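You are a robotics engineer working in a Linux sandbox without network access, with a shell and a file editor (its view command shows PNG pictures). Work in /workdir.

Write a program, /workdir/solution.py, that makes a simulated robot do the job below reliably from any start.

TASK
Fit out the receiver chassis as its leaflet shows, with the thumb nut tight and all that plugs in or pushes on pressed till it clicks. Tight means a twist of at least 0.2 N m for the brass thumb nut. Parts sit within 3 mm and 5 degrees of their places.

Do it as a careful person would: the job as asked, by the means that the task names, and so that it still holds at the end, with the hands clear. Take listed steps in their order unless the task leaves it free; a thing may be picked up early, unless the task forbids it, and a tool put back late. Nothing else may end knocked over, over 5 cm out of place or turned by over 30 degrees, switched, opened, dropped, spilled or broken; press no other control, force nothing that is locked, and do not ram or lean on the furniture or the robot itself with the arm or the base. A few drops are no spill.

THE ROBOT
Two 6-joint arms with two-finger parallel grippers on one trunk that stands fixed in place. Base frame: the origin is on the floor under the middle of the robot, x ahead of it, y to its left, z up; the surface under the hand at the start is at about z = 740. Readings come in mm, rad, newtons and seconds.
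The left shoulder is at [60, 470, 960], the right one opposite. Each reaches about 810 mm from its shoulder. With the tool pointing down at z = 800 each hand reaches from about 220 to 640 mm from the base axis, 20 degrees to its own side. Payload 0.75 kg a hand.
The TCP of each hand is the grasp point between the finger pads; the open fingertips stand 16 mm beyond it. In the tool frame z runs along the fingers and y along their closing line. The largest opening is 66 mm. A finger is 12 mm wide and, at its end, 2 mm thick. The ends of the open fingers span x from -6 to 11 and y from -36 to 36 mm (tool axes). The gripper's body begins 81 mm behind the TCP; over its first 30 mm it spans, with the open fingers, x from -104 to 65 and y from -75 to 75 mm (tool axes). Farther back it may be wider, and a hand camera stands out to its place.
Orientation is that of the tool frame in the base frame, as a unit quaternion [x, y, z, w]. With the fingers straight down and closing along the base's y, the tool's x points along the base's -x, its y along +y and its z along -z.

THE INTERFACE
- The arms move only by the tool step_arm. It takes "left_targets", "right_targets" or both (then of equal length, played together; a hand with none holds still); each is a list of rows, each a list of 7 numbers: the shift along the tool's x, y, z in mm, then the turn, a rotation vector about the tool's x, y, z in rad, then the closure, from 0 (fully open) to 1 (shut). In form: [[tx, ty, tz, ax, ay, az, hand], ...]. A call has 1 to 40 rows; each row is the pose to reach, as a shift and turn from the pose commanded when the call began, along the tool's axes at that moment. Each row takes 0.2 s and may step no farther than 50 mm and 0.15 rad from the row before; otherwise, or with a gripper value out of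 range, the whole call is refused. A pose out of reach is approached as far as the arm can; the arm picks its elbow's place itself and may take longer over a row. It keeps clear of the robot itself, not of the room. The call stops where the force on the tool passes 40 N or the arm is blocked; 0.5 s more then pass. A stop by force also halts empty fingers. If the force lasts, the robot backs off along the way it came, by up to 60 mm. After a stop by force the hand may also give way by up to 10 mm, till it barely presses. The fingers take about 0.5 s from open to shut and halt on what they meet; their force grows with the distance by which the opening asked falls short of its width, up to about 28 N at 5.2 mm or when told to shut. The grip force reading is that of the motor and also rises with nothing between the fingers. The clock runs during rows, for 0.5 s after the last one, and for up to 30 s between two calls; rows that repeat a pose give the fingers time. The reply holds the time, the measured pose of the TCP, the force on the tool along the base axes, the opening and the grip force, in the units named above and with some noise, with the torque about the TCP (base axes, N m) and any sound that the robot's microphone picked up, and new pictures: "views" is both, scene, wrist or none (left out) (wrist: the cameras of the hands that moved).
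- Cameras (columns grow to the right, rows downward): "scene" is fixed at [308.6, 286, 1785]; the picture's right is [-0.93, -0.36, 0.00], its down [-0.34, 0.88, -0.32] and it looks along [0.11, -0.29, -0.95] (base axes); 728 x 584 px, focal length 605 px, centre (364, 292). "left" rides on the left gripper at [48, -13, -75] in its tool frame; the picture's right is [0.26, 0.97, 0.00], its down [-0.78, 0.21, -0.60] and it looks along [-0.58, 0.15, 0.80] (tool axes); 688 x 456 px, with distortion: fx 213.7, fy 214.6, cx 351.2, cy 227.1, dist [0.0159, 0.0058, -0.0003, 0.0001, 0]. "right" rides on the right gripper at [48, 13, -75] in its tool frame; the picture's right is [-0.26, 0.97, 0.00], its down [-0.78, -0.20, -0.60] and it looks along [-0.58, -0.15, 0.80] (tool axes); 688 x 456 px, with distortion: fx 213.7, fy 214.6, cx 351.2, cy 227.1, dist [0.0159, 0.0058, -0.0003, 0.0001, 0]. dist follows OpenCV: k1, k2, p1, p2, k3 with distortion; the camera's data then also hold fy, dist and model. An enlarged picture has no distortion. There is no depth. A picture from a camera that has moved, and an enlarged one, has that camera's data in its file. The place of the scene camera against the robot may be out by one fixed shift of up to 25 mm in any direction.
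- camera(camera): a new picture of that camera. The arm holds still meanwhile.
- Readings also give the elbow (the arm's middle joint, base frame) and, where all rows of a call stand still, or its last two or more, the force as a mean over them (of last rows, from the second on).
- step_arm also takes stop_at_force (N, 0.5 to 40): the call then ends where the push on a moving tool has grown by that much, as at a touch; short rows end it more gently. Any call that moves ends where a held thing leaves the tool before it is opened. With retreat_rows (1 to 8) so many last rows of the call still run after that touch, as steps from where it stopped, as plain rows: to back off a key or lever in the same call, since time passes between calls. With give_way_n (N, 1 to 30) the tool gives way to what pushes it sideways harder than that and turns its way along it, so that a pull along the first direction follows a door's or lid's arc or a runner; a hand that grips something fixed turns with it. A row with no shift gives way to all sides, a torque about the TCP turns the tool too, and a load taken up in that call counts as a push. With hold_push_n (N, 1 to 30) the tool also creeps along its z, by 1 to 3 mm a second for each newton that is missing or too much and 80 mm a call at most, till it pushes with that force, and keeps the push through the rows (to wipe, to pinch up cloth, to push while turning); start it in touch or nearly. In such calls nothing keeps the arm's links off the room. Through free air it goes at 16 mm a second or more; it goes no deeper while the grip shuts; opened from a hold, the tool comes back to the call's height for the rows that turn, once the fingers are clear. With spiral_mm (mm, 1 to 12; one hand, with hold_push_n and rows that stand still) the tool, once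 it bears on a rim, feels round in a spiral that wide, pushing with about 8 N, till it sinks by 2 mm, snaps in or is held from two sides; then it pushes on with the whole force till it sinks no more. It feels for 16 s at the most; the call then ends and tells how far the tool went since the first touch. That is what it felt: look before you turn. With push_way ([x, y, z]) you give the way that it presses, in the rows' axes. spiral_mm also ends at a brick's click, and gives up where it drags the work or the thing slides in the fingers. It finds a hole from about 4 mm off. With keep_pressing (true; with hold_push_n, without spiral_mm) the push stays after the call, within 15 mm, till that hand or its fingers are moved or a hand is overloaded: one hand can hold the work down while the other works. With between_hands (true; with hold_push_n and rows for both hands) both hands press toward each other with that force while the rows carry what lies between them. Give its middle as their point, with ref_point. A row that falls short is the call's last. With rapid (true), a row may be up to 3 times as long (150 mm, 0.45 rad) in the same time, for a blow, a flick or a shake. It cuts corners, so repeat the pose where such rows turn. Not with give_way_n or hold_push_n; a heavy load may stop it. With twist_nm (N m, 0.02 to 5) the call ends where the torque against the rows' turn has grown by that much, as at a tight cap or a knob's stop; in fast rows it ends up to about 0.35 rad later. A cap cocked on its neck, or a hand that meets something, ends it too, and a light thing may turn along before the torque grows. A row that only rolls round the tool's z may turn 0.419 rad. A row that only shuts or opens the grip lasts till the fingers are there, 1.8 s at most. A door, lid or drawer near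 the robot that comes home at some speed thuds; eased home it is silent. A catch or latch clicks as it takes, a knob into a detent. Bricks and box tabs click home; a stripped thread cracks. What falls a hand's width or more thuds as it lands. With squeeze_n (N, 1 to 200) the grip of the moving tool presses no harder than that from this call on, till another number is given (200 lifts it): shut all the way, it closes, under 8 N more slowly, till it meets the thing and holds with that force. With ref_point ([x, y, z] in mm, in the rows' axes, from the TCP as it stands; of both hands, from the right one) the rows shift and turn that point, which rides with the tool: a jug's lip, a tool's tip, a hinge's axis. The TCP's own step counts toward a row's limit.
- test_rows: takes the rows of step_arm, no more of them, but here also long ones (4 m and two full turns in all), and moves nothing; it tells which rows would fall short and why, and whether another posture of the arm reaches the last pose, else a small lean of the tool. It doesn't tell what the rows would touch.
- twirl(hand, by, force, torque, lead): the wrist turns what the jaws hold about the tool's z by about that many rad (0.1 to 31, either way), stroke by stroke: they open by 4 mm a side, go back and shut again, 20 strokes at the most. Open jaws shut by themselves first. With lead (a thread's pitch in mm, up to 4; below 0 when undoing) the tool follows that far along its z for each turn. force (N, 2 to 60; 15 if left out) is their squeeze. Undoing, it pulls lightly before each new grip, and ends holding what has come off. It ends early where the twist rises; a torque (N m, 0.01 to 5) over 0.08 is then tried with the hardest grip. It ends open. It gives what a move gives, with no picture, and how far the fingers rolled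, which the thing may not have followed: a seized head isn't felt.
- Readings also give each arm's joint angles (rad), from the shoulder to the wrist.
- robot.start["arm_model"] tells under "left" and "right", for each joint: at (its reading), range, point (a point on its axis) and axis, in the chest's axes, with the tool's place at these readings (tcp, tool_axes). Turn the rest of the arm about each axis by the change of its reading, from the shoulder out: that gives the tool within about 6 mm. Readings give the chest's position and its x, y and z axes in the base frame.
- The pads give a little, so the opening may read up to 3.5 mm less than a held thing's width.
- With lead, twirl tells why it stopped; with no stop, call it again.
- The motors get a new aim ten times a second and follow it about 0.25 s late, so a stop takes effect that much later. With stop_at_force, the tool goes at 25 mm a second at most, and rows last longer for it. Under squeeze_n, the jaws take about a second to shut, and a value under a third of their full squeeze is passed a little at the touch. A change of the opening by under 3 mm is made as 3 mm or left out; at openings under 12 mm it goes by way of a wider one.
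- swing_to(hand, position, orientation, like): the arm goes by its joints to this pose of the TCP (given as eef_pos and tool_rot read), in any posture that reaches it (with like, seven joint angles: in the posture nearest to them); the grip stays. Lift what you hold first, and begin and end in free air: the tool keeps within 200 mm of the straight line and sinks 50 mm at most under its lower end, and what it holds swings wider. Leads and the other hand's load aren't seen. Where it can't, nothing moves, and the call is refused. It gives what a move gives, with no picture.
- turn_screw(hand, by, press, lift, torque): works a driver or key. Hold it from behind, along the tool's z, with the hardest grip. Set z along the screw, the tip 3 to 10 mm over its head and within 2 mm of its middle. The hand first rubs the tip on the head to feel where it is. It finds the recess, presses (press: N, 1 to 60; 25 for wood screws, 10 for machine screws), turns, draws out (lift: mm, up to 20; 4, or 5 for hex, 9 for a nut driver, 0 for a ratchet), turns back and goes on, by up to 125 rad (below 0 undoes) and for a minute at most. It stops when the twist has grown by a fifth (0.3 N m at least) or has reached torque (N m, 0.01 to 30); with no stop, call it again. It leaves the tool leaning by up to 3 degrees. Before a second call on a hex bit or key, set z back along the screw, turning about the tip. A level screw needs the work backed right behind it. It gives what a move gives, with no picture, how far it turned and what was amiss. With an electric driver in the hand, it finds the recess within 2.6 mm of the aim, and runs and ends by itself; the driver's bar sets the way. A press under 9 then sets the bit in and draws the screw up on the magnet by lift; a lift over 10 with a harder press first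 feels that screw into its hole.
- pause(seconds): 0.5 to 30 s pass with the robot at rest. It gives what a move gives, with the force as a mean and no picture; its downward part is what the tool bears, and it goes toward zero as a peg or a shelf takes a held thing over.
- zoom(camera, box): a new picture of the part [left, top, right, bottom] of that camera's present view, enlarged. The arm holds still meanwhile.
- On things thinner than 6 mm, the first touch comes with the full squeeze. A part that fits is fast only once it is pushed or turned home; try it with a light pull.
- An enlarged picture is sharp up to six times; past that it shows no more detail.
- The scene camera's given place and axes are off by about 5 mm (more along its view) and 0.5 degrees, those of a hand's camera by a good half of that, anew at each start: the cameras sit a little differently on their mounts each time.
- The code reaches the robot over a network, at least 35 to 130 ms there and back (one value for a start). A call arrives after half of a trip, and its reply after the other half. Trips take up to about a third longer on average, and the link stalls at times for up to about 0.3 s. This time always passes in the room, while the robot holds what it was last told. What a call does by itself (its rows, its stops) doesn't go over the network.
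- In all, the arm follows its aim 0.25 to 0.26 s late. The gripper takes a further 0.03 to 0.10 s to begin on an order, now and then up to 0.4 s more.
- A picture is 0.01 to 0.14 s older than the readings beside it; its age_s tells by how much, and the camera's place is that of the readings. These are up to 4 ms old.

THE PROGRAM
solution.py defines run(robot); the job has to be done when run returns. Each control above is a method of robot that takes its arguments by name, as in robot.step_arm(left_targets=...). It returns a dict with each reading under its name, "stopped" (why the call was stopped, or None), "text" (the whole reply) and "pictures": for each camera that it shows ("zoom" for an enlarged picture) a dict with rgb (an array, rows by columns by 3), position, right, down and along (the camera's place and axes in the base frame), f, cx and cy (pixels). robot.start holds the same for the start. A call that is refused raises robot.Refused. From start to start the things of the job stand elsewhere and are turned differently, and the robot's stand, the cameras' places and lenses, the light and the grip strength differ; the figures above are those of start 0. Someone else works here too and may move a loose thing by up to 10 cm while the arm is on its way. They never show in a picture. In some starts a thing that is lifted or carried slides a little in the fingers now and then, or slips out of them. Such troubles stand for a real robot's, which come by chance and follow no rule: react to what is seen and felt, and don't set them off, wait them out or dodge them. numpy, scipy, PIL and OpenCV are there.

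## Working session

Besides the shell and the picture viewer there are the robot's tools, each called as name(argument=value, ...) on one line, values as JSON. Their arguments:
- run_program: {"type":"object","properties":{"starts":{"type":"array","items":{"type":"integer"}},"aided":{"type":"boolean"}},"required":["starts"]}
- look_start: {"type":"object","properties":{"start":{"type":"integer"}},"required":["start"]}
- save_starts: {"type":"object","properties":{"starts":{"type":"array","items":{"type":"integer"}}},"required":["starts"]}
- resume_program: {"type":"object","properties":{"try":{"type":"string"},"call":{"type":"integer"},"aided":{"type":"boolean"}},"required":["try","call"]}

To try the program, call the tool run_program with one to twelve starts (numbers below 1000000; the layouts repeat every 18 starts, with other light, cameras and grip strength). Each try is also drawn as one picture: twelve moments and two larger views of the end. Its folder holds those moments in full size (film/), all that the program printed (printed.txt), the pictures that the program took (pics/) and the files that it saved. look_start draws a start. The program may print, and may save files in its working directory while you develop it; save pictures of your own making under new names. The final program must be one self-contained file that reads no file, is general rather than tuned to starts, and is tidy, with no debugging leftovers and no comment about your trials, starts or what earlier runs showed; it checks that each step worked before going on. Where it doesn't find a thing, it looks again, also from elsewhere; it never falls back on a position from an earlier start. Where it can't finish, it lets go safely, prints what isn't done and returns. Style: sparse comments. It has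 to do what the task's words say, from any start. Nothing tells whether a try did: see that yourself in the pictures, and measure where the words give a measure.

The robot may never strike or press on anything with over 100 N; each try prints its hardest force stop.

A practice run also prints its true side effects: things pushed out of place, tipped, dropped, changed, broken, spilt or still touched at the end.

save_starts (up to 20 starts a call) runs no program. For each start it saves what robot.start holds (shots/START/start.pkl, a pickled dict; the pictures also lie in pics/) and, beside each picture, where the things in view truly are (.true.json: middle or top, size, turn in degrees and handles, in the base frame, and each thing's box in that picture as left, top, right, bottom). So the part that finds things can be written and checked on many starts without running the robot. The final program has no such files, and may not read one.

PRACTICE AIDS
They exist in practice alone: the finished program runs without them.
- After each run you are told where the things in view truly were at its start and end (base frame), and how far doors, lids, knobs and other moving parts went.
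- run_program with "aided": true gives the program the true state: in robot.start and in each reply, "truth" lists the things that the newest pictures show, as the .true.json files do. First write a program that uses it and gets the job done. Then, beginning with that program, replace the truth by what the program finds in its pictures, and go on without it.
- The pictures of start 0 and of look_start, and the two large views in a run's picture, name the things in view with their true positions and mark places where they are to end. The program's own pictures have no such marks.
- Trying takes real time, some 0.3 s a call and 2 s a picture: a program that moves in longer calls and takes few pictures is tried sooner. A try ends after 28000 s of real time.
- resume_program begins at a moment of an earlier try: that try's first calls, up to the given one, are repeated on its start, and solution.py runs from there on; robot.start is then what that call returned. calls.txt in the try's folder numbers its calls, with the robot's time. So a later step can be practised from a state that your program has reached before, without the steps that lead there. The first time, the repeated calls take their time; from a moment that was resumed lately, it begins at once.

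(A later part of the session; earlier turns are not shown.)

```bash
cd /workdir; cat runs/018_start0/log.txt | sed 's/ sd \[[^]]*\]//; s/  */ /g' | cut -c1-200
```

```text
[14] look left ov 0.70 n 1185 d [ 9.34 -8.54 -3.08] [ 7.47 -14.11 0.65]
[15] look left ov 0.69 n 1088 d [ 0.18 -0.63 -0.56] [ 3.66 -6.71 1.56]
[16] look left ov 0.69 n 1143 d [ 0.91 -0.01 1.02] [-6.27 5.42 0.15]
[17] look left ov 0.65 n 897 d [ 0.32 0.3 -1.07] [-1.5 -0.15 -2.07]
[21] look right ov 0.60 n 1151 d [ 8.98 -9.78 0.68] [40.64 15.77 10.81]
[22] look right ov 0.64 n 1053 d [-0.55 -0.16 -2.29] [-5.46 -7.99 -2.59]
[23] look right ov 0.57 n 1110 d [0.37 0.52 0.7 ] [1.64 7.07 1.41]
[24] look right ov 0.62 n 907 d [-0.85 -0.19 -0.73] [-2.03 -2.38 -2.59]
[24] checkpoint
[24] ===== transformer left t35 -40 +10 c3 [613.6 126.5 784.7]
[28] look left ov 0.59 n 766 d [ 0.23 -0.68 2.37] [-2.72 3.27 4.6 ] | transformer sup 0.74/165 d [-0.1 0.16 -0. ]
[29] settle True 1 [ 1.06 1.68 1.36 -3.61 0.88 1.04]
[30] look left ov 0.57 n 613 d [-0.17 0.19 0.49] [ 0.3 0.31 -1.57] | transformer sup 0.69/177 d [-0.07 0.38 -0. ]
[32] settle True 2 [ 0.08 -0.04 1.34 4.23 2.78 11.19]
[33] jaws tcp [390.5 240.9 769.6] F [-1.6 0.3 0.5] M [ 0.11 -0.02 0. ] op 55.6
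[34] look left ov 0.61 n 670 d [ 0.38 -0.2 -0.26] [-0.49 0.05 1.24] | transformer sup 0.85/154 held d [ 0.81 -0.58 0.02] [-0.42 1.48 0.02]
[35] look left ov 0.67 n 902 d [-0.17 -0.05 -0.98] [ 3.23 -5.28 -2.12] | transformer sup 0.83/154 held d [ 0.1 0.04 -0.16] [ 2.73 0.38 -0.01]
[36] look left ov 0.68 n 905 d [-0.12 0.07 0.1 ] [ 0.08 -1.02 -0.05] | transformer sup 0.81/154 held d [-0.01 0.02 -0.02] [ 0.63 1.02 -0. ]
[36] settle True 0 [ 0.48 0.56 -0.77 -0.31 -2.22 1.27]
[42] lower 0.9 n 6 to [613.6 126.5 784.7] tcp [611.7 127. 815.3] F [-5.8 1.6 6.3] M [ 0.09 0.28 -0.01] op 55.6 foot [613.9 126.3 785.6] lean [-1. -4.]
[43] bear 4 tcp [611.7 126.9 815.1] F [-7.4 4.6 12.3] M [ 0.2 0.11 -0.01] op 55.6 foot [614. 126.3 785.4] lean [-5. -2.]
[44] bear 0 tcp [611.8 126.9 815.1] F [-3.9 1.6 4.1] M [0.4 0.15 0.17] op 55.6 foot [614.1 126.2 785.4] lean [-6. -2.]
[45] look left ov 0.64 n 585 d [0.18 0.16 0.28] [-0.08 -4.63 -1.36] | transformer sup 0.75/100 held d [-0.33 0.02 0.18] [-0.63 4.48 -0. ]
[45] after tcp [611.9 127.1 815.4] F [-3.9 1.6 4.1] M [0.4 0.15 0.17] op 55.6 foot [614.1 126.4 785.8] lean [-6. -1.]
[46] jaws tcp [614.9 125.6 817.9] F [ 3.3 -2.1 -0.5] M [ 0.03 0.09 -0.01] op 65.5
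[47] look left ov 0.65 n 793 d [-0.02 -0.24 -0.15] [ 2.69 3.67 -0.69] | transformer sup 0.71/162 d [-0.04 -0.02 0.25]
[47] SEATED transformer [ 0.5 -0.1 1.4] [-4. -1.]
[47] checkpoint
[47] ===== plate left t35 -30 +0 c27 [613.6 126.5 812.7]
[49] look left ov 0.68 n 224 d [-0.08 0.3 1.38] [2.84 6.58 2.45] | plate sup 0.80/68 d [ 0.04 0.46 -0. ]
[50] settle True 1 [ 1.04 0.07 0.1 2.86 -5.71 22.49]
[51] look left ov 0.59 n 195 d [ 0.03 0.04 -0.11] [ 2.86 -0.1 -0.1 ] | plate sup 0.62/73 d [-0.28 0.09 -0. ]
[54] settle True 3 [ 0.49 -0.27 0.95 4.58 1.61 -10.3 ]
[55] jaws tcp [370.6 322. 761.1] F [0.7 0.6 1.7] M [0.06 0.06 0. ] op 16.4
[56] look left ov 0.68 n 118 d [-0.02 0.14 -0.3 ] [-0.93 -0.94 0.3 ] | plate sup 0.72/60 held d [0.97 0.46 0.13] [18.16 -0.82 -0.09]
[57] look left ov 0.64 n 937 d [-0.24 0.04 -0.88] [-6.92 -4.45 -0. ] | plate sup 0.87/59 held d [-0.08 -0.14 0.1 ] [-4.38 -2.58 -0.01]
[58] look left ov 0.63 n 941 d [ 0.05 -0.12 -0.05] [ 1.35 -0.97 -1.01] | plate sup 0.79/60 held d [-0.04 0. 0.05] [-3.98 -3.89 -0. ]
[58] settle True 0 [-0.18 -0.29 1.24 4.73 5.16 -2.45]
[59] lower 24.2 n 1 to [613.6 126.5 812.7] tcp [615.2 125.1 857.6] F [-4.8 3.2 4.2] M [0.05 0.12 0.02] op 16.4 foot [617.5 123.7 836.9] lean [-23. 13.]
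[60] bear 4 tcp [615.4 124.9 857.3] F [-0.1 -0.4 7.8] M [-0.03 -0.15 -0.04] op 16.4 foot [617.8 123.5 836.5] lean [-25. 12.]
[61] bear 0 tcp [615.3 124.9 857.5] F [ 2.1 -0.5 -0.1] M [ 0.06 0.08 -0.07] op 16.4 foot [617.7 123.6 836.7] lean [-25. 8.]
[62] look left ov 0.62 n 922 d [ 0. 0.09 -0.15] [ 0.42 -0.5 0.18] | plate sup 0.63/58 held d [-0.42 0.33 0.38] [49.53 88.79 0.62]
[62] after tcp [615.3 125. 857.3] F [ 2.1 -0.5 -0.1] M [ 0.06 0.08 -0.07] op 16.4 foot [617.3 124. 836.9] lean [ 63. -42.]
[63] jaws tcp [615.4 124.8 857. ] F [ 2.4 -0.9 0.4] M [0.02 0.02 0.01] op 29.4
[64] look left ov 0.59 n 875 d [-0.01 -0.17 0.18] [-1.61 0.03 0.56] | plate sup 0.23/70 d [-0.15 0.09 -0.58]
[64] SEATED plate [ 3.5 -2.4 23.6] [126. -68.]
[64] checkpoint
```

```bash
cd /workdir; wc src/*.py dev/*.py; cat dev/x.sh
```

```text
    60    166   1291 src/a_head.py
   134    779   6112 src/b_shapes.py
   113   1011   6976 src/c_models.py
   193   1220  10128 src/d_fit.py
   144    933   7979 src/e_find.py
    69    457   3520 src/f_chain.py
    93    651   5467 src/g_hand.py
   197   1138   9412 src/h_arm.py
    60    349   3051 src/i_world.py
   137    897   6518 src/j_plan.py
   133    624   5756 src/k_job.py
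    29    100   1367 dev/base.py
    73    258   4269 dev/bundle.py
    25     82   1701 dev/c1.py
    20     48    967 dev/c2.py
    39    110   2204 dev/c3.py
    25     70   1498 dev/c4.py
    27     89   1467 dev/c5.py
    14     39    870 dev/c6.py
    35    106   2681 dev/cal0.py
    58    211   2890 dev/dbg.py
    28     66   1502 dev/e1.py
    22     52    954 dev/e2.py
    24     46   1118 dev/e3.py
    19     40   1082 dev/e4.py
    21     48   1136 dev/e5.py
    10     23    400 dev/e6.py
    12     30    736 dev/e7.py
    21     60   1335 dev/e8.py
     6     13    314 dev/e9.py
    21     73   1274 dev/g1.py
    15     38    677 dev/g2.py
    48    130   2680 dev/g3.py
    17     31    785 dev/k1.py
    16     49    726 dev/k2.py
    17     47    772 dev/k3.py
    10     22    394 dev/lay.py
    16     60   1038 dev/leads.py
    27     78   1454 dev/mfit.py
    14     49    825 dev/mont.py
    16     64   1075 dev/plot.py
  1333   8225  66210 dev/sol.py
    18     57   1116 dev/stiff.py
    28    125   1827 dev/t_plan.py
    37    185   2808 dev/t_scene.py
    43    102   2342 dev/tl.py
    16     78   1066 dev/vl.py
    39    130   1955 dev/xb.py
    33    138   2072 dev/xc.py
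  3605  19397 185797 total
cd /workdir; cat src/*.py > dev/sol.py; cat src/*.py dev/dbg.py dev/$1.py > solution.py; python3 -c "import ast;ast.parse(open('solution.py').read())"
```

```bash
cd /workdir; cat src/a_head.py src/b_shapes.py src/c_models.py
```

```text
"""Fits out the receiver chassis as its leaflet shows."""
from functools import cached_property
from itertools import product

import cv2
import numpy as np
from scipy.linalg import block_diag
from scipy.spatial import ConvexHull
from scipy.spatial.transform import Rotation

UP = np.array([0.0, 0.0, 1.0])
TABLE = 740.0


def turn(vector):
    return Rotation.from_rotvec(vector).as_matrix()


def turn_of(matrix):
    return Rotation.from_matrix(matrix).as_rotvec()


def unit(v):
    return v / np.maximum(np.linalg.norm(v, axis=-1, keepdims=True), 1e-9)


def norm(v):
    return float(np.linalg.norm(v))


def pose(position=(0, 0, 0), axes=None):
    T = np.eye(4)
    T[:3, 3] = position
    if axes is not None:
        T[:3, :3] = axes
    return T


def inverse(T):
    return pose(-T[:3, :3].T @ T[:3, 3], T[:3, :3].T)


def apply(T, points):
    return np.asarray(points, float) @ T[:3, :3].T + T[:3, 3]


def nudged(T, twist):
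    """T shifted by twist[:3] and turned about its own origin by twist[3:]."""
    return pose(T[:3, 3] + twist[:3], turn(twist[3:]) @ T[:3, :3])


def raised(T, height):
    return pose(T[:3, 3] + height * UP, T[:3, :3])


def gap(A, B):
    """The twist that takes B to A."""
    return np.r_[A[:3, 3] - B[:3, 3], turn_of(A[:3, :3] @ B[:3, :3].T)]


# ---------------------------------------------------------------- shapes

GREY = (128, 128, 128)


def shaded(colour, upward):
    return np.asarray(colour, float) * (0.72 + 0.28 * np.clip(upward, -0.5, 1))[..., None]


class Round:
    """A solid of revolution. Rows are (radius, height, colour of the band that ends there)."""

    def __init__(self, *rows):
        self.r = np.array([row[0] for row in rows], float)
        self.z = np.array([row[1] for row in rows], float)
        self.colour = np.array([row[2] for row in rows[1:]], float)
        self.height, self.radius = self.z.max(), self.r.max()
        self.middle = np.array([0, 0, (self.height + self.z.min()) / 2])
        self.reach = np.hypot(self.radius, self.height - self.middle[2]) + 0.1

    @cached_property
    def field(self):
        """Distance by radius and height, with the space under any overhang counted as solid."""
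        along = np.arange(0, len(self.r) - 0.9, 0.2)
        r, z = (np.interp(along, np.arange(len(v)), v) for v in (self.r, self.z))
        return np.hypot(np.maximum(np.arange(90)[:, None, None] - r, 0), np.maximum(np.arange(170)[:, None] - z, 0)).min(-1)

    def distance(self, points):
        r, z = np.hypot(points[:, 0], points[:, 1]) + 0.5, points[:, 2] + 0.5
        return self.field[np.minimum(r, 89).astype(int), np.clip(z, 0, 169).astype(int)]

    def hit(self, eye, rays):
        dr, dz = np.diff(self.r), np.diff(self.z)
        flat = np.abs(dz) < 1e-6
        slope = dr / np.where(flat, 1, dz)
        dx, dy, dh = rays[:, :1], rays[:, 1:2], rays[:, 2:]
        r_eye = self.r[:-1] + slope * (eye[2] - self.z[:-1])
        a = dx * dx + dy * dy - (slope * dh) ** 2
        b = eye[0] * dx + eye[1] * dy - r_eye * slope * dh
        c = eye[0] ** 2 + eye[1] ** 2 - r_eye ** 2
        with np.errstate(all="ignore"):
            t = (-b - np.sign(dz) * np.sqrt(b * b - a * c)) / a
            share = (eye[2] + t * dh - self.z[:-1]) / dz
            tf = (self.z[:-1][flat] - eye[2]) / dh
            t[:, flat] = tf
            share[:, flat] = (np.hypot(eye[0] + tf * dx, eye[1] + tf * dy) - self.r[:-1][flat]) / dr[flat]
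            t = np.where((share >= 0) & (share <= 1) & (t > 0), t, np.inf)
        band = t.argmin(1)
        return t[np.arange(len(t)), band], shaded(self.colour, -dr / np.hypot(dr, dz))[band]

    def edges(self, eye, spacing):
        """Points and tangents along the rims and the outline, and the profile place of each."""
        points, tangents, places = [], [], []
        for i, (r, z) in enumerate(zip(self.r, self.z)):
            n = int(np.clip(2 * np.pi * r / spacing, 8, 72)) if r else 0
            a = (np.arange(n) + 0.37 * i) * 2 * np.pi / max(n, 1)
            points.append(np.c_[r * np.cos(a), r * np.sin(a), np.full(n, z)])
            tangents.append(np.c_[-np.sin(a), np.cos(a), np.zeros(n)])
            places.append(np.full(n, float(i)))
        far, side = np.hypot(eye[0], eye[1]), np.arctan2(eye[1], eye[0])
        for i, (dr, dz) in enumerate(zip(np.diff(self.r), np.diff(self.z))):
            r_eye = self.r[i] + dr / dz * (eye[2] - self.z[i]) if dz > 1.5 else np.inf
            if abs(r_eye) >= far:
                continue
            n = int(np.clip(dz / spacing, 1, 20))
            s = (np.arange(n) + 0.5) / n
            for a in side + np.arccos(r_eye / far) * np.array([-1, 1]):
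                r = self.r[i] + s * dr
                points.append(np.c_[r * np.cos(a), r * np.sin(a), self.z[i] + s * dz])
                tangents.append(np.tile(unit(np.array([dr * np.cos(a), dr * np.sin(a), dz])), (n, 1)))
                places.append(i + s)
        return np.vstack(points), np.vstack(tangents), np.concatenate(places)


class Block:
    """A convex solid round its corners. It hides things; its own edges aren't used."""

    def __init__(self, corners, colour):
        self.corners, self.colour = np.array(corners, float), colour
        self.planes = np.unique(ConvexHull(self.corners).equations.round(6), axis=0)
        self.middle = (self.corners.min(0) + self.corners.max(0)) / 2
        self.reach = np.linalg.norm(self.corners - self.middle, axis=1).max()

    def distance(self, points):
        return np.maximum((points @ self.planes[:, :3].T + self.planes[:, 3]).max(1), 0)

    def hit(self, eye, rays):
        rate = rays @ self.planes[:, :3].T
        t = -(self.planes[:, :3] @ eye + self.planes[:, 3]) / np.where(rate == 0, 1e-12, rate)
        enter = np.where(rate < 0, t, -np.inf)
        first, last = enter.max(1), np.where(rate >= 0, t, np.inf).min(1)
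        colours = shaded(self.colour, self.planes[:, 2])[enter.argmax(1)]
        return np.where((first < last) & (first > 0), first, np.inf), colours


def box(x, y, z):
    return [(a, b, c) for a in x for b in y for c in z]


class Body:
    """A shape at a place. Its doubt holds the spreads of its shift (mm) and its lean (rad)."""

    def __init__(self, kind, shape, place, doubt=None):
        self.kind, self.shape, self.place, self.doubt = kind, shape, place, doubt
        self.seat = None

    @property
    def outside(self):
        return GLASS.get(self.kind, self.shape)

    @property
    def foot(self):
        return self.place[:3, 3]


def cast(eye, rays, bodies):
    """Depth, colour and body number of what each ray meets first."""
    depth = np.full(len(rays), 1e4)
    colour = np.tile(np.array(GREY, float), (len(rays), 1))
    owner = np.full(len(rays), -1)
    for number, body in enumerate(bodies):
        to_middle = apply(body.place, body.shape.middle) - eye
        along = rays @ to_middle
        near = np.flatnonzero((to_middle @ to_middle - along ** 2 < body.shape.reach ** 2)
                              & (along > -body.shape.reach) & (along - body.shape.reach < depth))
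        if len(near):
            axes = body.place[:3, :3]
            t, c = body.shape.hit((eye - body.foot) @ axes, rays[near] @ axes)
            first = t < depth[near]
            near = near[first]
            depth[near], colour[near], owner[near] = t[first], c[first], number
    return depth, colour, owner


# ---------------------------------------------------------------- the kit

BLACK, BROWN, CREAM, STEEL = (52, 49, 47), (72, 48, 36), (225, 214, 190), (145, 145, 143)
RED, YELLOW, GREEN, BLUE = (170, 52, 40), (232, 176, 38), (60, 122, 70), (55, 80, 150)
COPPER, BRASS, WIRE = (140, 68, 26), (128, 88, 22), (105, 42, 12)
MIRROR, MICA, SHEEN, DECK_GREY = (72, 68, 62), (152, 152, 150), (130, 114, 97), (135, 128, 120)

DECK = 44.0
SOCKETS = {
    "long": (-64, 130, (127, 38, 30)), "medium": (-64, 82, (162, 124, 26)), "short": (-64, 34, (41, 89, 51)),
    "ECH3": (0, 74, (100, 33, 28)), "IF1": (0, 22, (141, 81, 47)), "EF1": (0, -30, None),
    "IF2": (0, -82, (141, 81, 47)), "EF2": (0, -134, None),
    "volts": (64, 44, (178, 166, 147)), "EL3": (64, -14, (40, 37, 38)), "32uF": (64, -72, (39, 58, 114)),
    "AZ1": (64, -130, (149, 120, 55)),
}
SHAFTS = {"volume": (-65.3, -24), "tone": (-65.3, -76), "tuning": (-65.3, -130.2)}
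POST = (60.1, 110.0)


def socket_shape(ring):
    start = [(20.4, 0, ring), (17, 0, ring)] if ring else [(17, 0, BROWN)]
    return Round(*start, (17, 12.6, BROWN), (15, 13, BROWN), (13.5, 11.5, BROWN), (13.5, 1, (55, 30, 16)),
                 (11.5, 1, (40, 24, 14)), (0, 1, ring or (50, 32, 22)))


def chassis_bodies(place):
    """The bare chassis; place is the middle of its deck."""
    x, y = 97.5, 160.0
    post = Round((27, 0, BLACK), (27, 0.7, BLACK), (9, 0.7, (39, 36, 34)), (9, 20, CREAM), (6.5, 24, CREAM),
                 (3, 24, CREAM), (3, 52, (205, 190, 170)), (2, 53, SHEEN), (0, 53, SHEEN))
    shaft = Round((5.8, 0, BRASS), (5.8, 3.3, BRASS), (3, 3.3, BRASS), (3, 13.3, SHEEN), (2.2, 14, SHEEN), (0, 14, SHEEN))
    bodies = [Body("deck", Block(box((-x, x), (-y, y), (-40, -0.05)), DECK_GREY), place),
              Body("vanes", Block(box((-23.5, 16.5), (101, 154), (0, 31)), (110, 108, 108)), place),
              Body("post", post, place @ pose((*POST, 0)))]
    bodies += [Body(name, socket_shape(s[2]), place @ pose((*s[:2], 0))) for name, s in SOCKETS.items()]
    return bodies + [Body(name, shaft, place @ pose((*s, 0))) for name, s in SHAFTS.items()]


def plug_foot(colour):
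    return [(0, 0, colour), (12, 0, colour), (13, 1, colour), (13, 12, colour), (15, 12, colour), (15, 20.8, colour)]


def coil(colour):
    return Round(*plug_foot(colour), (13.4, 22.4, colour), (12.3, 22.4, colour), (12.4, 26, colour), (12.4, 41, COPPER),
                 (12, 41, colour), (12, 56.8, colour), (11, 58, colour), (4, 58, colour), (0, 58, BLACK))


def can(colour, radius, height):
    return Round(*plug_foot(BLACK), (radius, 21, BLACK), (radius, height - 3.3, colour), (radius - 3, height, colour),
                 (5, height, colour), (0, height, SHEEN))


def bulb(belly, middle, neck, height, colour):
    return [(13, 22.6, BLACK), (belly - 1.7, middle - 13, colour), (belly, middle, colour), (belly - 0.8, middle + 8, colour),
            (11.4, neck, colour), (11.1, height - 9, MIRROR), (9.6, height - 4.5, MIRROR), (6, height - 1.3, MIRROR), (0, height, MIRROR)]


def clear_tube(height):
    """What shows of a clear tube: its foot and the works inside the glass."""
    return Round(*plug_foot(BLACK), (13.2, 22.6, BLACK), (7, 22.6, MIRROR), (7, 28.8, STEEL), (10.3, 28.8, MICA), (10.3, 29.3, MICA),
                 (7, 29.3, MICA), (7, height - 18.3, STEEL), (10.3, height - 18.3, MICA), (10.3, height - 17.8, MICA),
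                 (0, height - 17.8, MICA), (0, height - 7.2, STEEL), (10.7, height - 7.2, STEEL), (7.8, height - 2.4, (122, 115, 110)),
                 (0, height - 2.4, SHEEN))


def knob(colour, radius):
    return Round((0, 0, colour), (radius, 0, colour), (radius, 2.4, colour), (radius - 2, 3, colour), (radius - 2.2, 15.5, colour),
                 (radius - 3.5, 17.5, colour), (radius - 5.1, 17.8, colour), (0, 18, (138, 96, 28)))


SHAPES = {
    "transformer": Round((11, 0, WIRE), (25, 0, WIRE), (28, 3, WIRE), (28, 7, WIRE), (28, 21, (215, 195, 105)), (28, 24, WIRE),
                         (25.5, 27.5, WIRE), (13, 28, WIRE), (10.8, 26.6, WIRE), (10.8, 0, (45, 22, 10))),
    "plate": Round((3.5, 0, STEEL), (21.9, 0, STEEL), (21.9, 2.1, STEEL), (9, 2.1, (126, 116, 105)), (9, 12, (175, 175, 170)),
                   (4.5, 12, (127, 116, 103)), (3.5, 11, SHEEN), (3.5, 0, (55, 52, 46))),
    "nut": Round((3.3, 0, BRASS), (8, 0, BRASS), (8, 5, BRASS), (12.2, 5, BRASS), (12.2, 14.3, BRASS), (11.3, 15, BRASS),
                 (3.3, 15, (114, 74, 13)), (3.3, 0, (55, 36, 11))),
    "black knob": knob((46, 44, 42), 12), "brown knob": knob((68, 44, 34), 18),
    "voltage plug": Round(*plug_foot(CREAM), (13.4, 22.4, CREAM), (12.7, 22.4, CREAM), (12.7, 35.2, CREAM), (11.7, 36, CREAM), (0, 36, CREAM)),
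    "red coil": coil(RED), "yellow coil": coil(YELLOW), "green coil": coil(GREEN),
    "copper can": can((130, 64, 26), 17, 70), "capacitor": can(BLUE, 16, 76),
    "short tube": clear_tube(76), "tall tube": clear_tube(104),
    "screen": Round((18, 0, STEEL), (19.7, 0, STEEL), (18.6, 7, (112, 114, 117)), (18.5, 80, STEEL), (17, 82.5, STEEL),
                    (9, 82.7, (172, 146, 120)), (9, 40, (85, 80, 75)), (0, 40, (70, 66, 62))),
    "red tube": Round(*plug_foot(BLACK), *bulb(16.4, 48, 69, 84, (123, 40, 30))),
    "yellow tube": Round(*plug_foot(BLACK), *bulb(17.6, 54, 78, 92, (139, 111, 47))),
}
GLASS = {"short tube": Round(*plug_foot(BLACK), *bulb(15, 44, 62, 76, MICA)),
         "tall tube": Round(*plug_foot(BLACK), *bulb(19.5, 58, 88, 104, MICA))}

# Width where a part is gripped, and heights above its foot that suit the fingertips, the best first.
GRIPS = {
    "transformer": (56, (9, 13)), "plate": (18, (4.5,)), "nut": (24.4, (4.5,)), "black knob": (20, (5,)), "brown knob": (32, (5,)),
    "voltage plug": (25.4, (23.5,)), "red coil": (24.8, (34, 42)), "yellow coil": (24.8, (34, 42)), "green coil": (24.8, (34, 42)),
    "copper can": (34, (44, 52)), "capacitor": (32, (50, 58)), "screen": (37, (60, 67)),
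    "short tube": (23, (60,)), "tall tube": (23, (86,)), "red tube": (23, (67,)), "yellow tube": (23, (76,)),
}
# Height of a part's foot above the deck where it first meets its seat, where it rests, and where it is home.
PLUG_LEVELS = (13, 6, 4)
LEVELS = {"transformer": (53, 0.7, 0.7), "plate": (53, 28.7, 28.7), "nut": (53, 52, 40.7),
          "black knob": (14, 6, 4), "brown knob": (14, 6, 4), "screen": (80, 3, 1)}
SEATS = {"post": POST, **SHAFTS, **{name: socket[:2] for name, socket in SOCKETS.items()}}
STEPS = [
    [("transformer", "post")], [("plate", "post")], [("nut", "post")],
    [("black knob", "volume"), ("black knob", "tone"), ("brown knob", "tuning")],
    [("voltage plug", "volts"), ("green coil", "short"), ("yellow coil", "medium"), ("red coil", "long")],
    [("capacitor", "32uF"), ("copper can", "IF2"), ("copper can", "IF1")],
    [("short tube", "EF1"), ("short tube", "EF2")],
    [("screen", "EF1"), ("screen", "EF2")],
    [("tall tube", "EL3"), ("yellow tube", "AZ1"), ("red tube", "ECH3")],
]
```

```bash
cd /workdir; cat src/h_arm.py src/k_job.py
```

```text
# ---------------------------------------------------------------- moving an arm

SAG = np.array([0, -2.5, -2.8, -8, -6, 0]) * 1e-3       # rad of extra aim per N m of the arm's weight
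GIVE = np.array([13.3, 4, 4, 19, 11, 40]) * 1e-3        # rad by which a joint yields per N m of load
STICTION = np.array([5.5, 13, 7, 2, 2, 3]) * 1e-3       # rad by which a moving joint trails its aim
WIDEST = 66.0
PIVOT = pose((550, 0, 780))
WANDER = spreads(0.8, 0.004)


class Trouble(Exception):
    pass


def lever(arm):
    """Carries a twist over to a point that lies by arm beyond its own."""
    A = np.eye(6)
    A[:3, 3:] = np.cross(arm, np.eye(3))
    return A


def tool_axes(azimuth, tilt):
    """Fingers leaning outward along the azimuth, with a level closing line."""
    return about_z(azimuth) @ about_y(np.pi - tilt)


def between(A, B, pitch, angle=0.1):
    twist = gap(B, A)
    n = int(max(1, np.ceil(norm(twist[:3]) / pitch), np.ceil(norm(twist[3:]) / angle)))
    return [nudged(A, twist * k / n) for k in range(1, n + 1)]


class Arm:
    """One arm. Poses are true ones; a Kalman filter tracks how the readings differ from them.

    The errors are six joint offsets and three twists: of the base, of the tool, and a local one that fades with travel.
    """

    def __init__(self, robot, side):
        self.robot, self.side, self.sign = robot, side, 1 if side == "left" else -1
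        self.chain = Chain(robot.start, side)
        self.errors = np.zeros(24)
        self.doubt = block_diag(np.diag(np.array([15, 10, 15, 50, 25, 50]) ** 2 * 1e-6),
                                spreads((15, 15, 8), 0.007), spreads(1.5, 0.004), WANDER)
        self.take(robot.start)
        self.seen_from = self.read
        self.mount = inverse(self.read) @ View(robot.start["pictures"][side]).given
        self.reckon(False)
        self.closure, self.held, self.hold = 0.0, None, None

    def take(self, reply):
        self.reply = reply
        self.read = pose(reply[self.side + "_eef_pos"], Rotation.from_quat(reply[self.side + "_tool_rot"]).as_matrix())
        q = np.array(reply[self.side + "_joint angles"])[JOINTS]
        self.q = q + np.linalg.pinv(self.chain.jacobian(q)[:3]) @ gap(self.read, self.chain.forward(q))[:3]
        self.opening = reply[self.side + "_opening"]
        self.force = np.array(reply[self.side + "_ft_force"], float)
        self.moment = np.array(reply[self.side + "_moment"], float)

    def frames(self):
        return nudged(PIVOT, self.errors[6:12]) @ inverse(PIVOT), nudged(np.eye(4), self.errors[12:18])

    def tool_at(self, q):
        base, tool = self.frames()
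        return nudged(base @ self.chain.forward(q + self.errors[:6]) @ tool, self.errors[18:])

    @property
    def tool(self):
        return self.tool_at(self.q)

    def joints_for(self, target, near=None):
        base, tool = self.frames()
        q = self.chain.solve(inverse(base) @ nudged(target, -self.errors[18:]) @ inverse(tool), near)
        return None if q is None else q - self.errors[:6]

    def bearing(self, point):
        way = point - self.chain.shoulder
        return np.arctan2(way[1], way[0])

    def expect_camera(self):
        """The camera's pose, its spread, and how it depends on the errors."""
        moved = gap(self.read, self.seen_from)
        self.seen_from = self.read
        keep = np.r_[np.ones(18), np.full(6, np.exp(-(norm(moved[:3]) + 150 * norm(moved[3:]) + 4) / 80))]
        self.errors *= keep
        self.doubt *= np.outer(keep, keep)
        self.doubt[18:, 18:] += (1 - keep[-1] ** 2) * WANDER
        T = self.tool
        camera, axes = T @ self.mount, T[:3, :3]
        H = np.hstack([self.chain.jacobian(self.q + self.errors[:6]), lever(T[:3, 3] - PIVOT[:3, 3]), block_diag(axes, axes), np.eye(6)])
        H = lever(camera[:3, 3] - T[:3, 3]) @ H
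        return camera, H @ self.doubt @ H.T, H

    def learn(self, expected, fit):
        camera, spread, H = expected
        gain = self.doubt @ H.T @ np.linalg.inv(spread)
        self.errors += gain @ gap(fit.camera, camera)
        self.doubt -= gain @ (spread - fit.spread) @ gain.T

    def resting(self, q, lead):
        """The command that leaves the joints at q, with their aims ahead of them by lead."""
        return self.chain.forward(q + SAG * self.chain.weight(q) + lead)

    def reckon(self, known=True):
        """Rows count from the command, which can't be read: it is taken to lie within the joints' stiction."""
        aims = self.chain.solve(self.command, self.q) if known else None
        self.lead = np.zeros(6) if aims is None else np.clip(aims - self.q - SAG * self.chain.weight(self.q), -STICTION, STICTION)
        self.command = self.resting(self.q, self.lead)

    def send(self, commands, loaded=False, **options):
        rows = [row for a, b in zip([self.command] + commands, commands) for row in between(a, b, 48, 0.145)]
        for first in range(0, len(rows), 40):
            part = rows[first:first + 40]
            steps = [[*map(float, gap(inverse(self.command) @ row, np.eye(4))), float(self.closure)] for row in part]
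            extra = {k: v for k, v in options.items() if k != "views" or first + 40 >= len(rows)}
            self.take(self.robot.step_arm(**{self.side + "_targets": steps}, **extra))
            self.command = part[-1]
            if self.reply["stopped"]:
                self.reckon(False)
                self.command = self.read
                return False
        if not loaded:
            self.reckon()
        return True

    def drive(self, path, wait=1, push=0.0, **options):
        """Follows a path of joint angles, allowing for sag and stiction, and for a downward push."""
        anchor, lead, commands = self.q, self.lead, []
        for q in path:
            share = np.clip(np.abs(q - anchor) / 0.002 - 0.25, 0, 1)
            lead = lead + share * (np.sign(q - anchor) * STICTION - lead)
            anchor = np.where(share > 0.99, q, anchor)
            commands.append(self.resting(q, lead - push / 1000 * GIVE * self.chain.jacobian(q)[2]))
        return self.send(commands + commands[-1:] * wait, loaded=push > 0, **options)

    def go(self, target, pitch=12.0, **options):
        path = [self.q]
        for T in between(self.tool, target, pitch):
            path.append(self.joints_for(T, path[-1]))
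            if path[-1] is None:
                raise Trouble("a pose is out of reach")
        return self.drive(path[1:], **options)

    def nudge(self, target, point, upright=2.0, **options):
        """A small move of a point of the tool. The big joints stick and jump, so it spares them where it can."""
        scale = 1 / np.array([0.4, 0.4, upright, 0.014, 0.014, 0.1])
        miss = scale * gap(target @ pose(point), self.tool @ pose(point))
        J = scale[:, None] * self.chain.jacobian(self.q + self.errors[:6], point)
        choices = []
        for used in product((0, 1), repeat=3):
            free = J * [*used, 1, 1, 1]
            step = np.linalg.solve(free.T @ free + np.eye(6) / 0.1 ** 2, free.T @ miss)
            scatter = np.where(step * self.lead > 0.7 * np.abs(step) * STICTION, 0.001, 0.0025)[:3] * used
            choices.append((norm(miss - J @ step) ** 2 + norm(J[:, :3] * scatter) ** 2, step))
        step = min(choices, key=lambda choice: choice[0])[1]
        rows = 1 + int(norm((miss / scale)[:3]) / 3)
        return self.drive([self.q + step * (k + 1) / rows for k in range(rows)], **options)

    def settle(self, target, point, level, upright, tries=7):
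        """Nudges till the point lies within so many mm, level and upright, of where it should."""
        for left in range(tries, -1, -1):
            miss = gap(target @ pose(point), self.tool @ pose(point))
            if norm(miss[:2]) < level and abs(miss[2]) < upright and norm(miss[3:5]) < 0.03:
                return True
            if not left or not self.nudge(target, point, 0.6 * upright):
                return False

    def bear(self, q, point, force, rows=3, **options):
        """Aims the joints so that the point, if something holds it at q, bears straight down with that force."""
        torque = self.chain.jacobian(q + self.errors[:6], point)[2] * -force / 1000
        lead = GIVE * torque + STICTION * np.tanh(3 * GIVE * torque / STICTION)
        end = self.resting(q, lead)
        ramp = [nudged(self.command, gap(end, self.command) * (k + 1) / rows) for k in range(rows)]
        return self.send(ramp + [end] * 2, loaded=force > 0, **options)

    def swing(self, q):
        """Goes by the joints; this also makes the command known again."""
        command = self.resting(q, 0)
        self.take(self.robot.swing_to(hand=self.side, position=command[:3, 3].tolist(), like=np.insert(q, 2, 0).tolist(),
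                                      orientation=Rotation.from_matrix(command[:3, :3]).as_quat().tolist()))
        self.command = command
        self.reckon()

    def aim_jaws(self, opening):
        self.closure = float(np.clip(1 - opening / WIDEST, 0, 1))

    def jaws(self, opening, **options):
        self.aim_jaws(opening)
        return self.send([self.command] * 2, **options)

    def view(self):
        picture = self.reply["pictures"].pop(self.side, None) or self.robot.camera(camera=self.side)["pictures"][self.side]
        view = View(picture)
        hide_fingers(view, self.mount, self.opening)
        return view


# ---------------------------------------------------------------- the job

PARKED = np.array([-1.3, -0.33, 1.9, 0, 1.56, 0])
FRESH_HOLD = np.array([2, 2, 2, 0.06, 0.06])
KNOWN_HOLD = np.array([1, 1, 1, 0.03, 0.03])
FOOT = np.zeros(3)


class Fitter:
    def __init__(self, robot):
        self.robot, self.world = robot, World(robot)
        self.arms = [Arm(robot, side) for side in ("left", "right")]
        self.busy = None

    def begin(self):
        for arm in self.arms:
            arm.mount, _ = find_mount([(View(self.robot.start["pictures"][arm.side]), arm.opening)], arm.mount)
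            arm.drive(list(np.linspace(arm.q, PARKED, 24)[1:]))
        self.world.survey()
        for arm in self.arms:
            self.calibrate(arm)

    def calibrate(self, arm):
        """Looks at the chassis in a few postures, which shows how the arm's readings err."""
        self.use(arm)
        for x, y, z, swerve, tilt in ((-100, 90, 180, 0, 0.2), (-50, 30, 160, 0.45, 0.6), (-80, 150, 150, -0.45, 0.35), (-10, 80, 150, 0, 0.75)):
            point = self.world.chassis[:3, 3] * [1, 0, 1] + [x, y * arm.sign, z]
            self.travel(arm, pose(point, tool_axes(arm.bearing(point) + swerve * arm.sign, tilt)), views="wrist")
            self.world.look(arm)

    def use(self, arm):
        if self.busy not in (None, arm):
            self.travel(self.busy, self.busy.tool_at(PARKED))
        self.busy = arm

    def others(self, part):
        return self.world.fixed + [body for body in self.world.parts if body is not part]

    def travel(self, arm, target, **options):
        points = hand_points(arm, max(arm.opening, WIDEST * (1 - arm.closure)))
        if arm.held:
            points = np.vstack([points, part_points(arm.held, arm.hold)])
        end = arm.joints_for(target)
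        path = None if end is None else route(arm, arm.q, end, points, self.others(arm.held))
        if path is None:
            raise Trouble("there is no clear way")
        if not arm.drive(path[1:], **options):
            raise Trouble("the arm was stopped on its way")

    def take(self, part, move):
        arm, width = move.arm, GRIPS[part.kind][0]

        def grip(rise):
            return raised(tool_for(move.hold, part.foot, move.taking), rise)

        self.use(arm)
        arm.aim_jaws(width + SPARE)
        rise = hover_rise(part, move.hold)
        self.travel(arm, grip(rise), views="wrist")
        self.world.look(arm, part, standing(3))
        arm.settle(grip(rise), PAD, 2, 5)
        arm.go(grip(4), pitch=6, views="wrist")
        self.world.look(arm, part, standing(3))
        arm.settle(grip(0), PAD, 1.0, 1.5)
        arm.jaws(0)
        if abs(arm.opening - width + 2) > 5:
            raise Trouble(f"the {part.kind} isn't in the fingers")
        arm.held, arm.hold = part, inverse(arm.tool) @ part.place
        arm.go(raised(arm.tool, 25), pitch=8, views="wrist")
        self.world.look(arm, part, FRESH_HOLD)

    def bring(self, part, move, clear):
        """Carries the part over its place and lines it up with its foot so far above it."""
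        arm = move.arm

        def above(height):
            return tool_for(arm.hold, move.foot + height * UP, move.setting)

        self.travel(arm, above(clear + 15), views="wrist")
        self.world.look(arm, part, KNOWN_HOLD)
        arm.go(above(clear), pitch=5, views="wrist")
        self.world.look(arm, part, KNOWN_HOLD)
        arm.settle(above(clear), arm.hold[:3, 3], 0.8, 2.5)

    def lower(self, part, move, end):
        """Lowers the part till its foot is at end above its place or it is held up; tells how high it stands then."""
        arm = move.arm
        while True:
            height = (arm.tool @ arm.hold)[2, 3] - move.foot[2]
            if height < end + 1:
                return height
            goal = max(end, height - 12)
            arm.nudge(tool_for(arm.hold, move.foot + goal * UP, move.setting), arm.hold[:3, 3], 1.0)
            if height - ((arm.tool @ arm.hold)[2, 3] - move.foot[2]) < 0.3 * (height - goal) and arm.force[2] > 3:
                return (arm.tool @ arm.hold)[2, 3] - move.foot[2]

    def press(self, arm, point, forces):
        """Bears down harder and harder till it clicks."""
        q, clicked = arm.q, False
        for force in forces:
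            arm.bear(q, point, force)
            clicked = "heard" in arm.reply["text"]
            if clicked or arm.reply["stopped"]:
                break
        arm.bear(arm.q, point, 0)
        return clicked

    def let_go(self, arm):
        part = arm.held
        part.place = arm.tool @ arm.hold
        arm.held = None
        arm.jaws(GRIPS[part.kind][0] + SPARE - 2)
        arm.drive(climb(arm, arm.q, arm.tool[2, 3] + hover_rise(part, arm.hold))[1:], views="wrist")
        self.world.look(arm, part, FRESH_HOLD)

    def place_of(self, kind, seat):
        return apply(self.world.chassis, (*SEATS[seat], LEVELS.get(kind, PLUG_LEVELS)[2]))

    def plan(self, part, seat):
        entry, _, home = LEVELS.get(part.kind, PLUG_LEVELS)
        target, bodies = self.place_of(part.kind, seat), self.others(part)
        direct = moves(self.arms, part, part.foot, target, entry - home + 18, bodies)
        if direct:
            return direct[0]
        spots = grid((320, 440), (-240, 240), 20, TABLE)
        for spot in sorted(spots, key=lambda spot: norm(spot[:2] - (370, 0.3 * target[1]))):
            if gaps(spot[None] + 5 * UP, bodies, 60)[:-1].min() >= 50 and moves(self.arms, part, spot, target, entry - home + 18, bodies):
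                relay = moves(self.arms, part, part.foot, spot, 25, bodies)
                if relay:
                    return relay[0]
        raise Trouble(f"no arm can bring the {part.kind} to its place")
```

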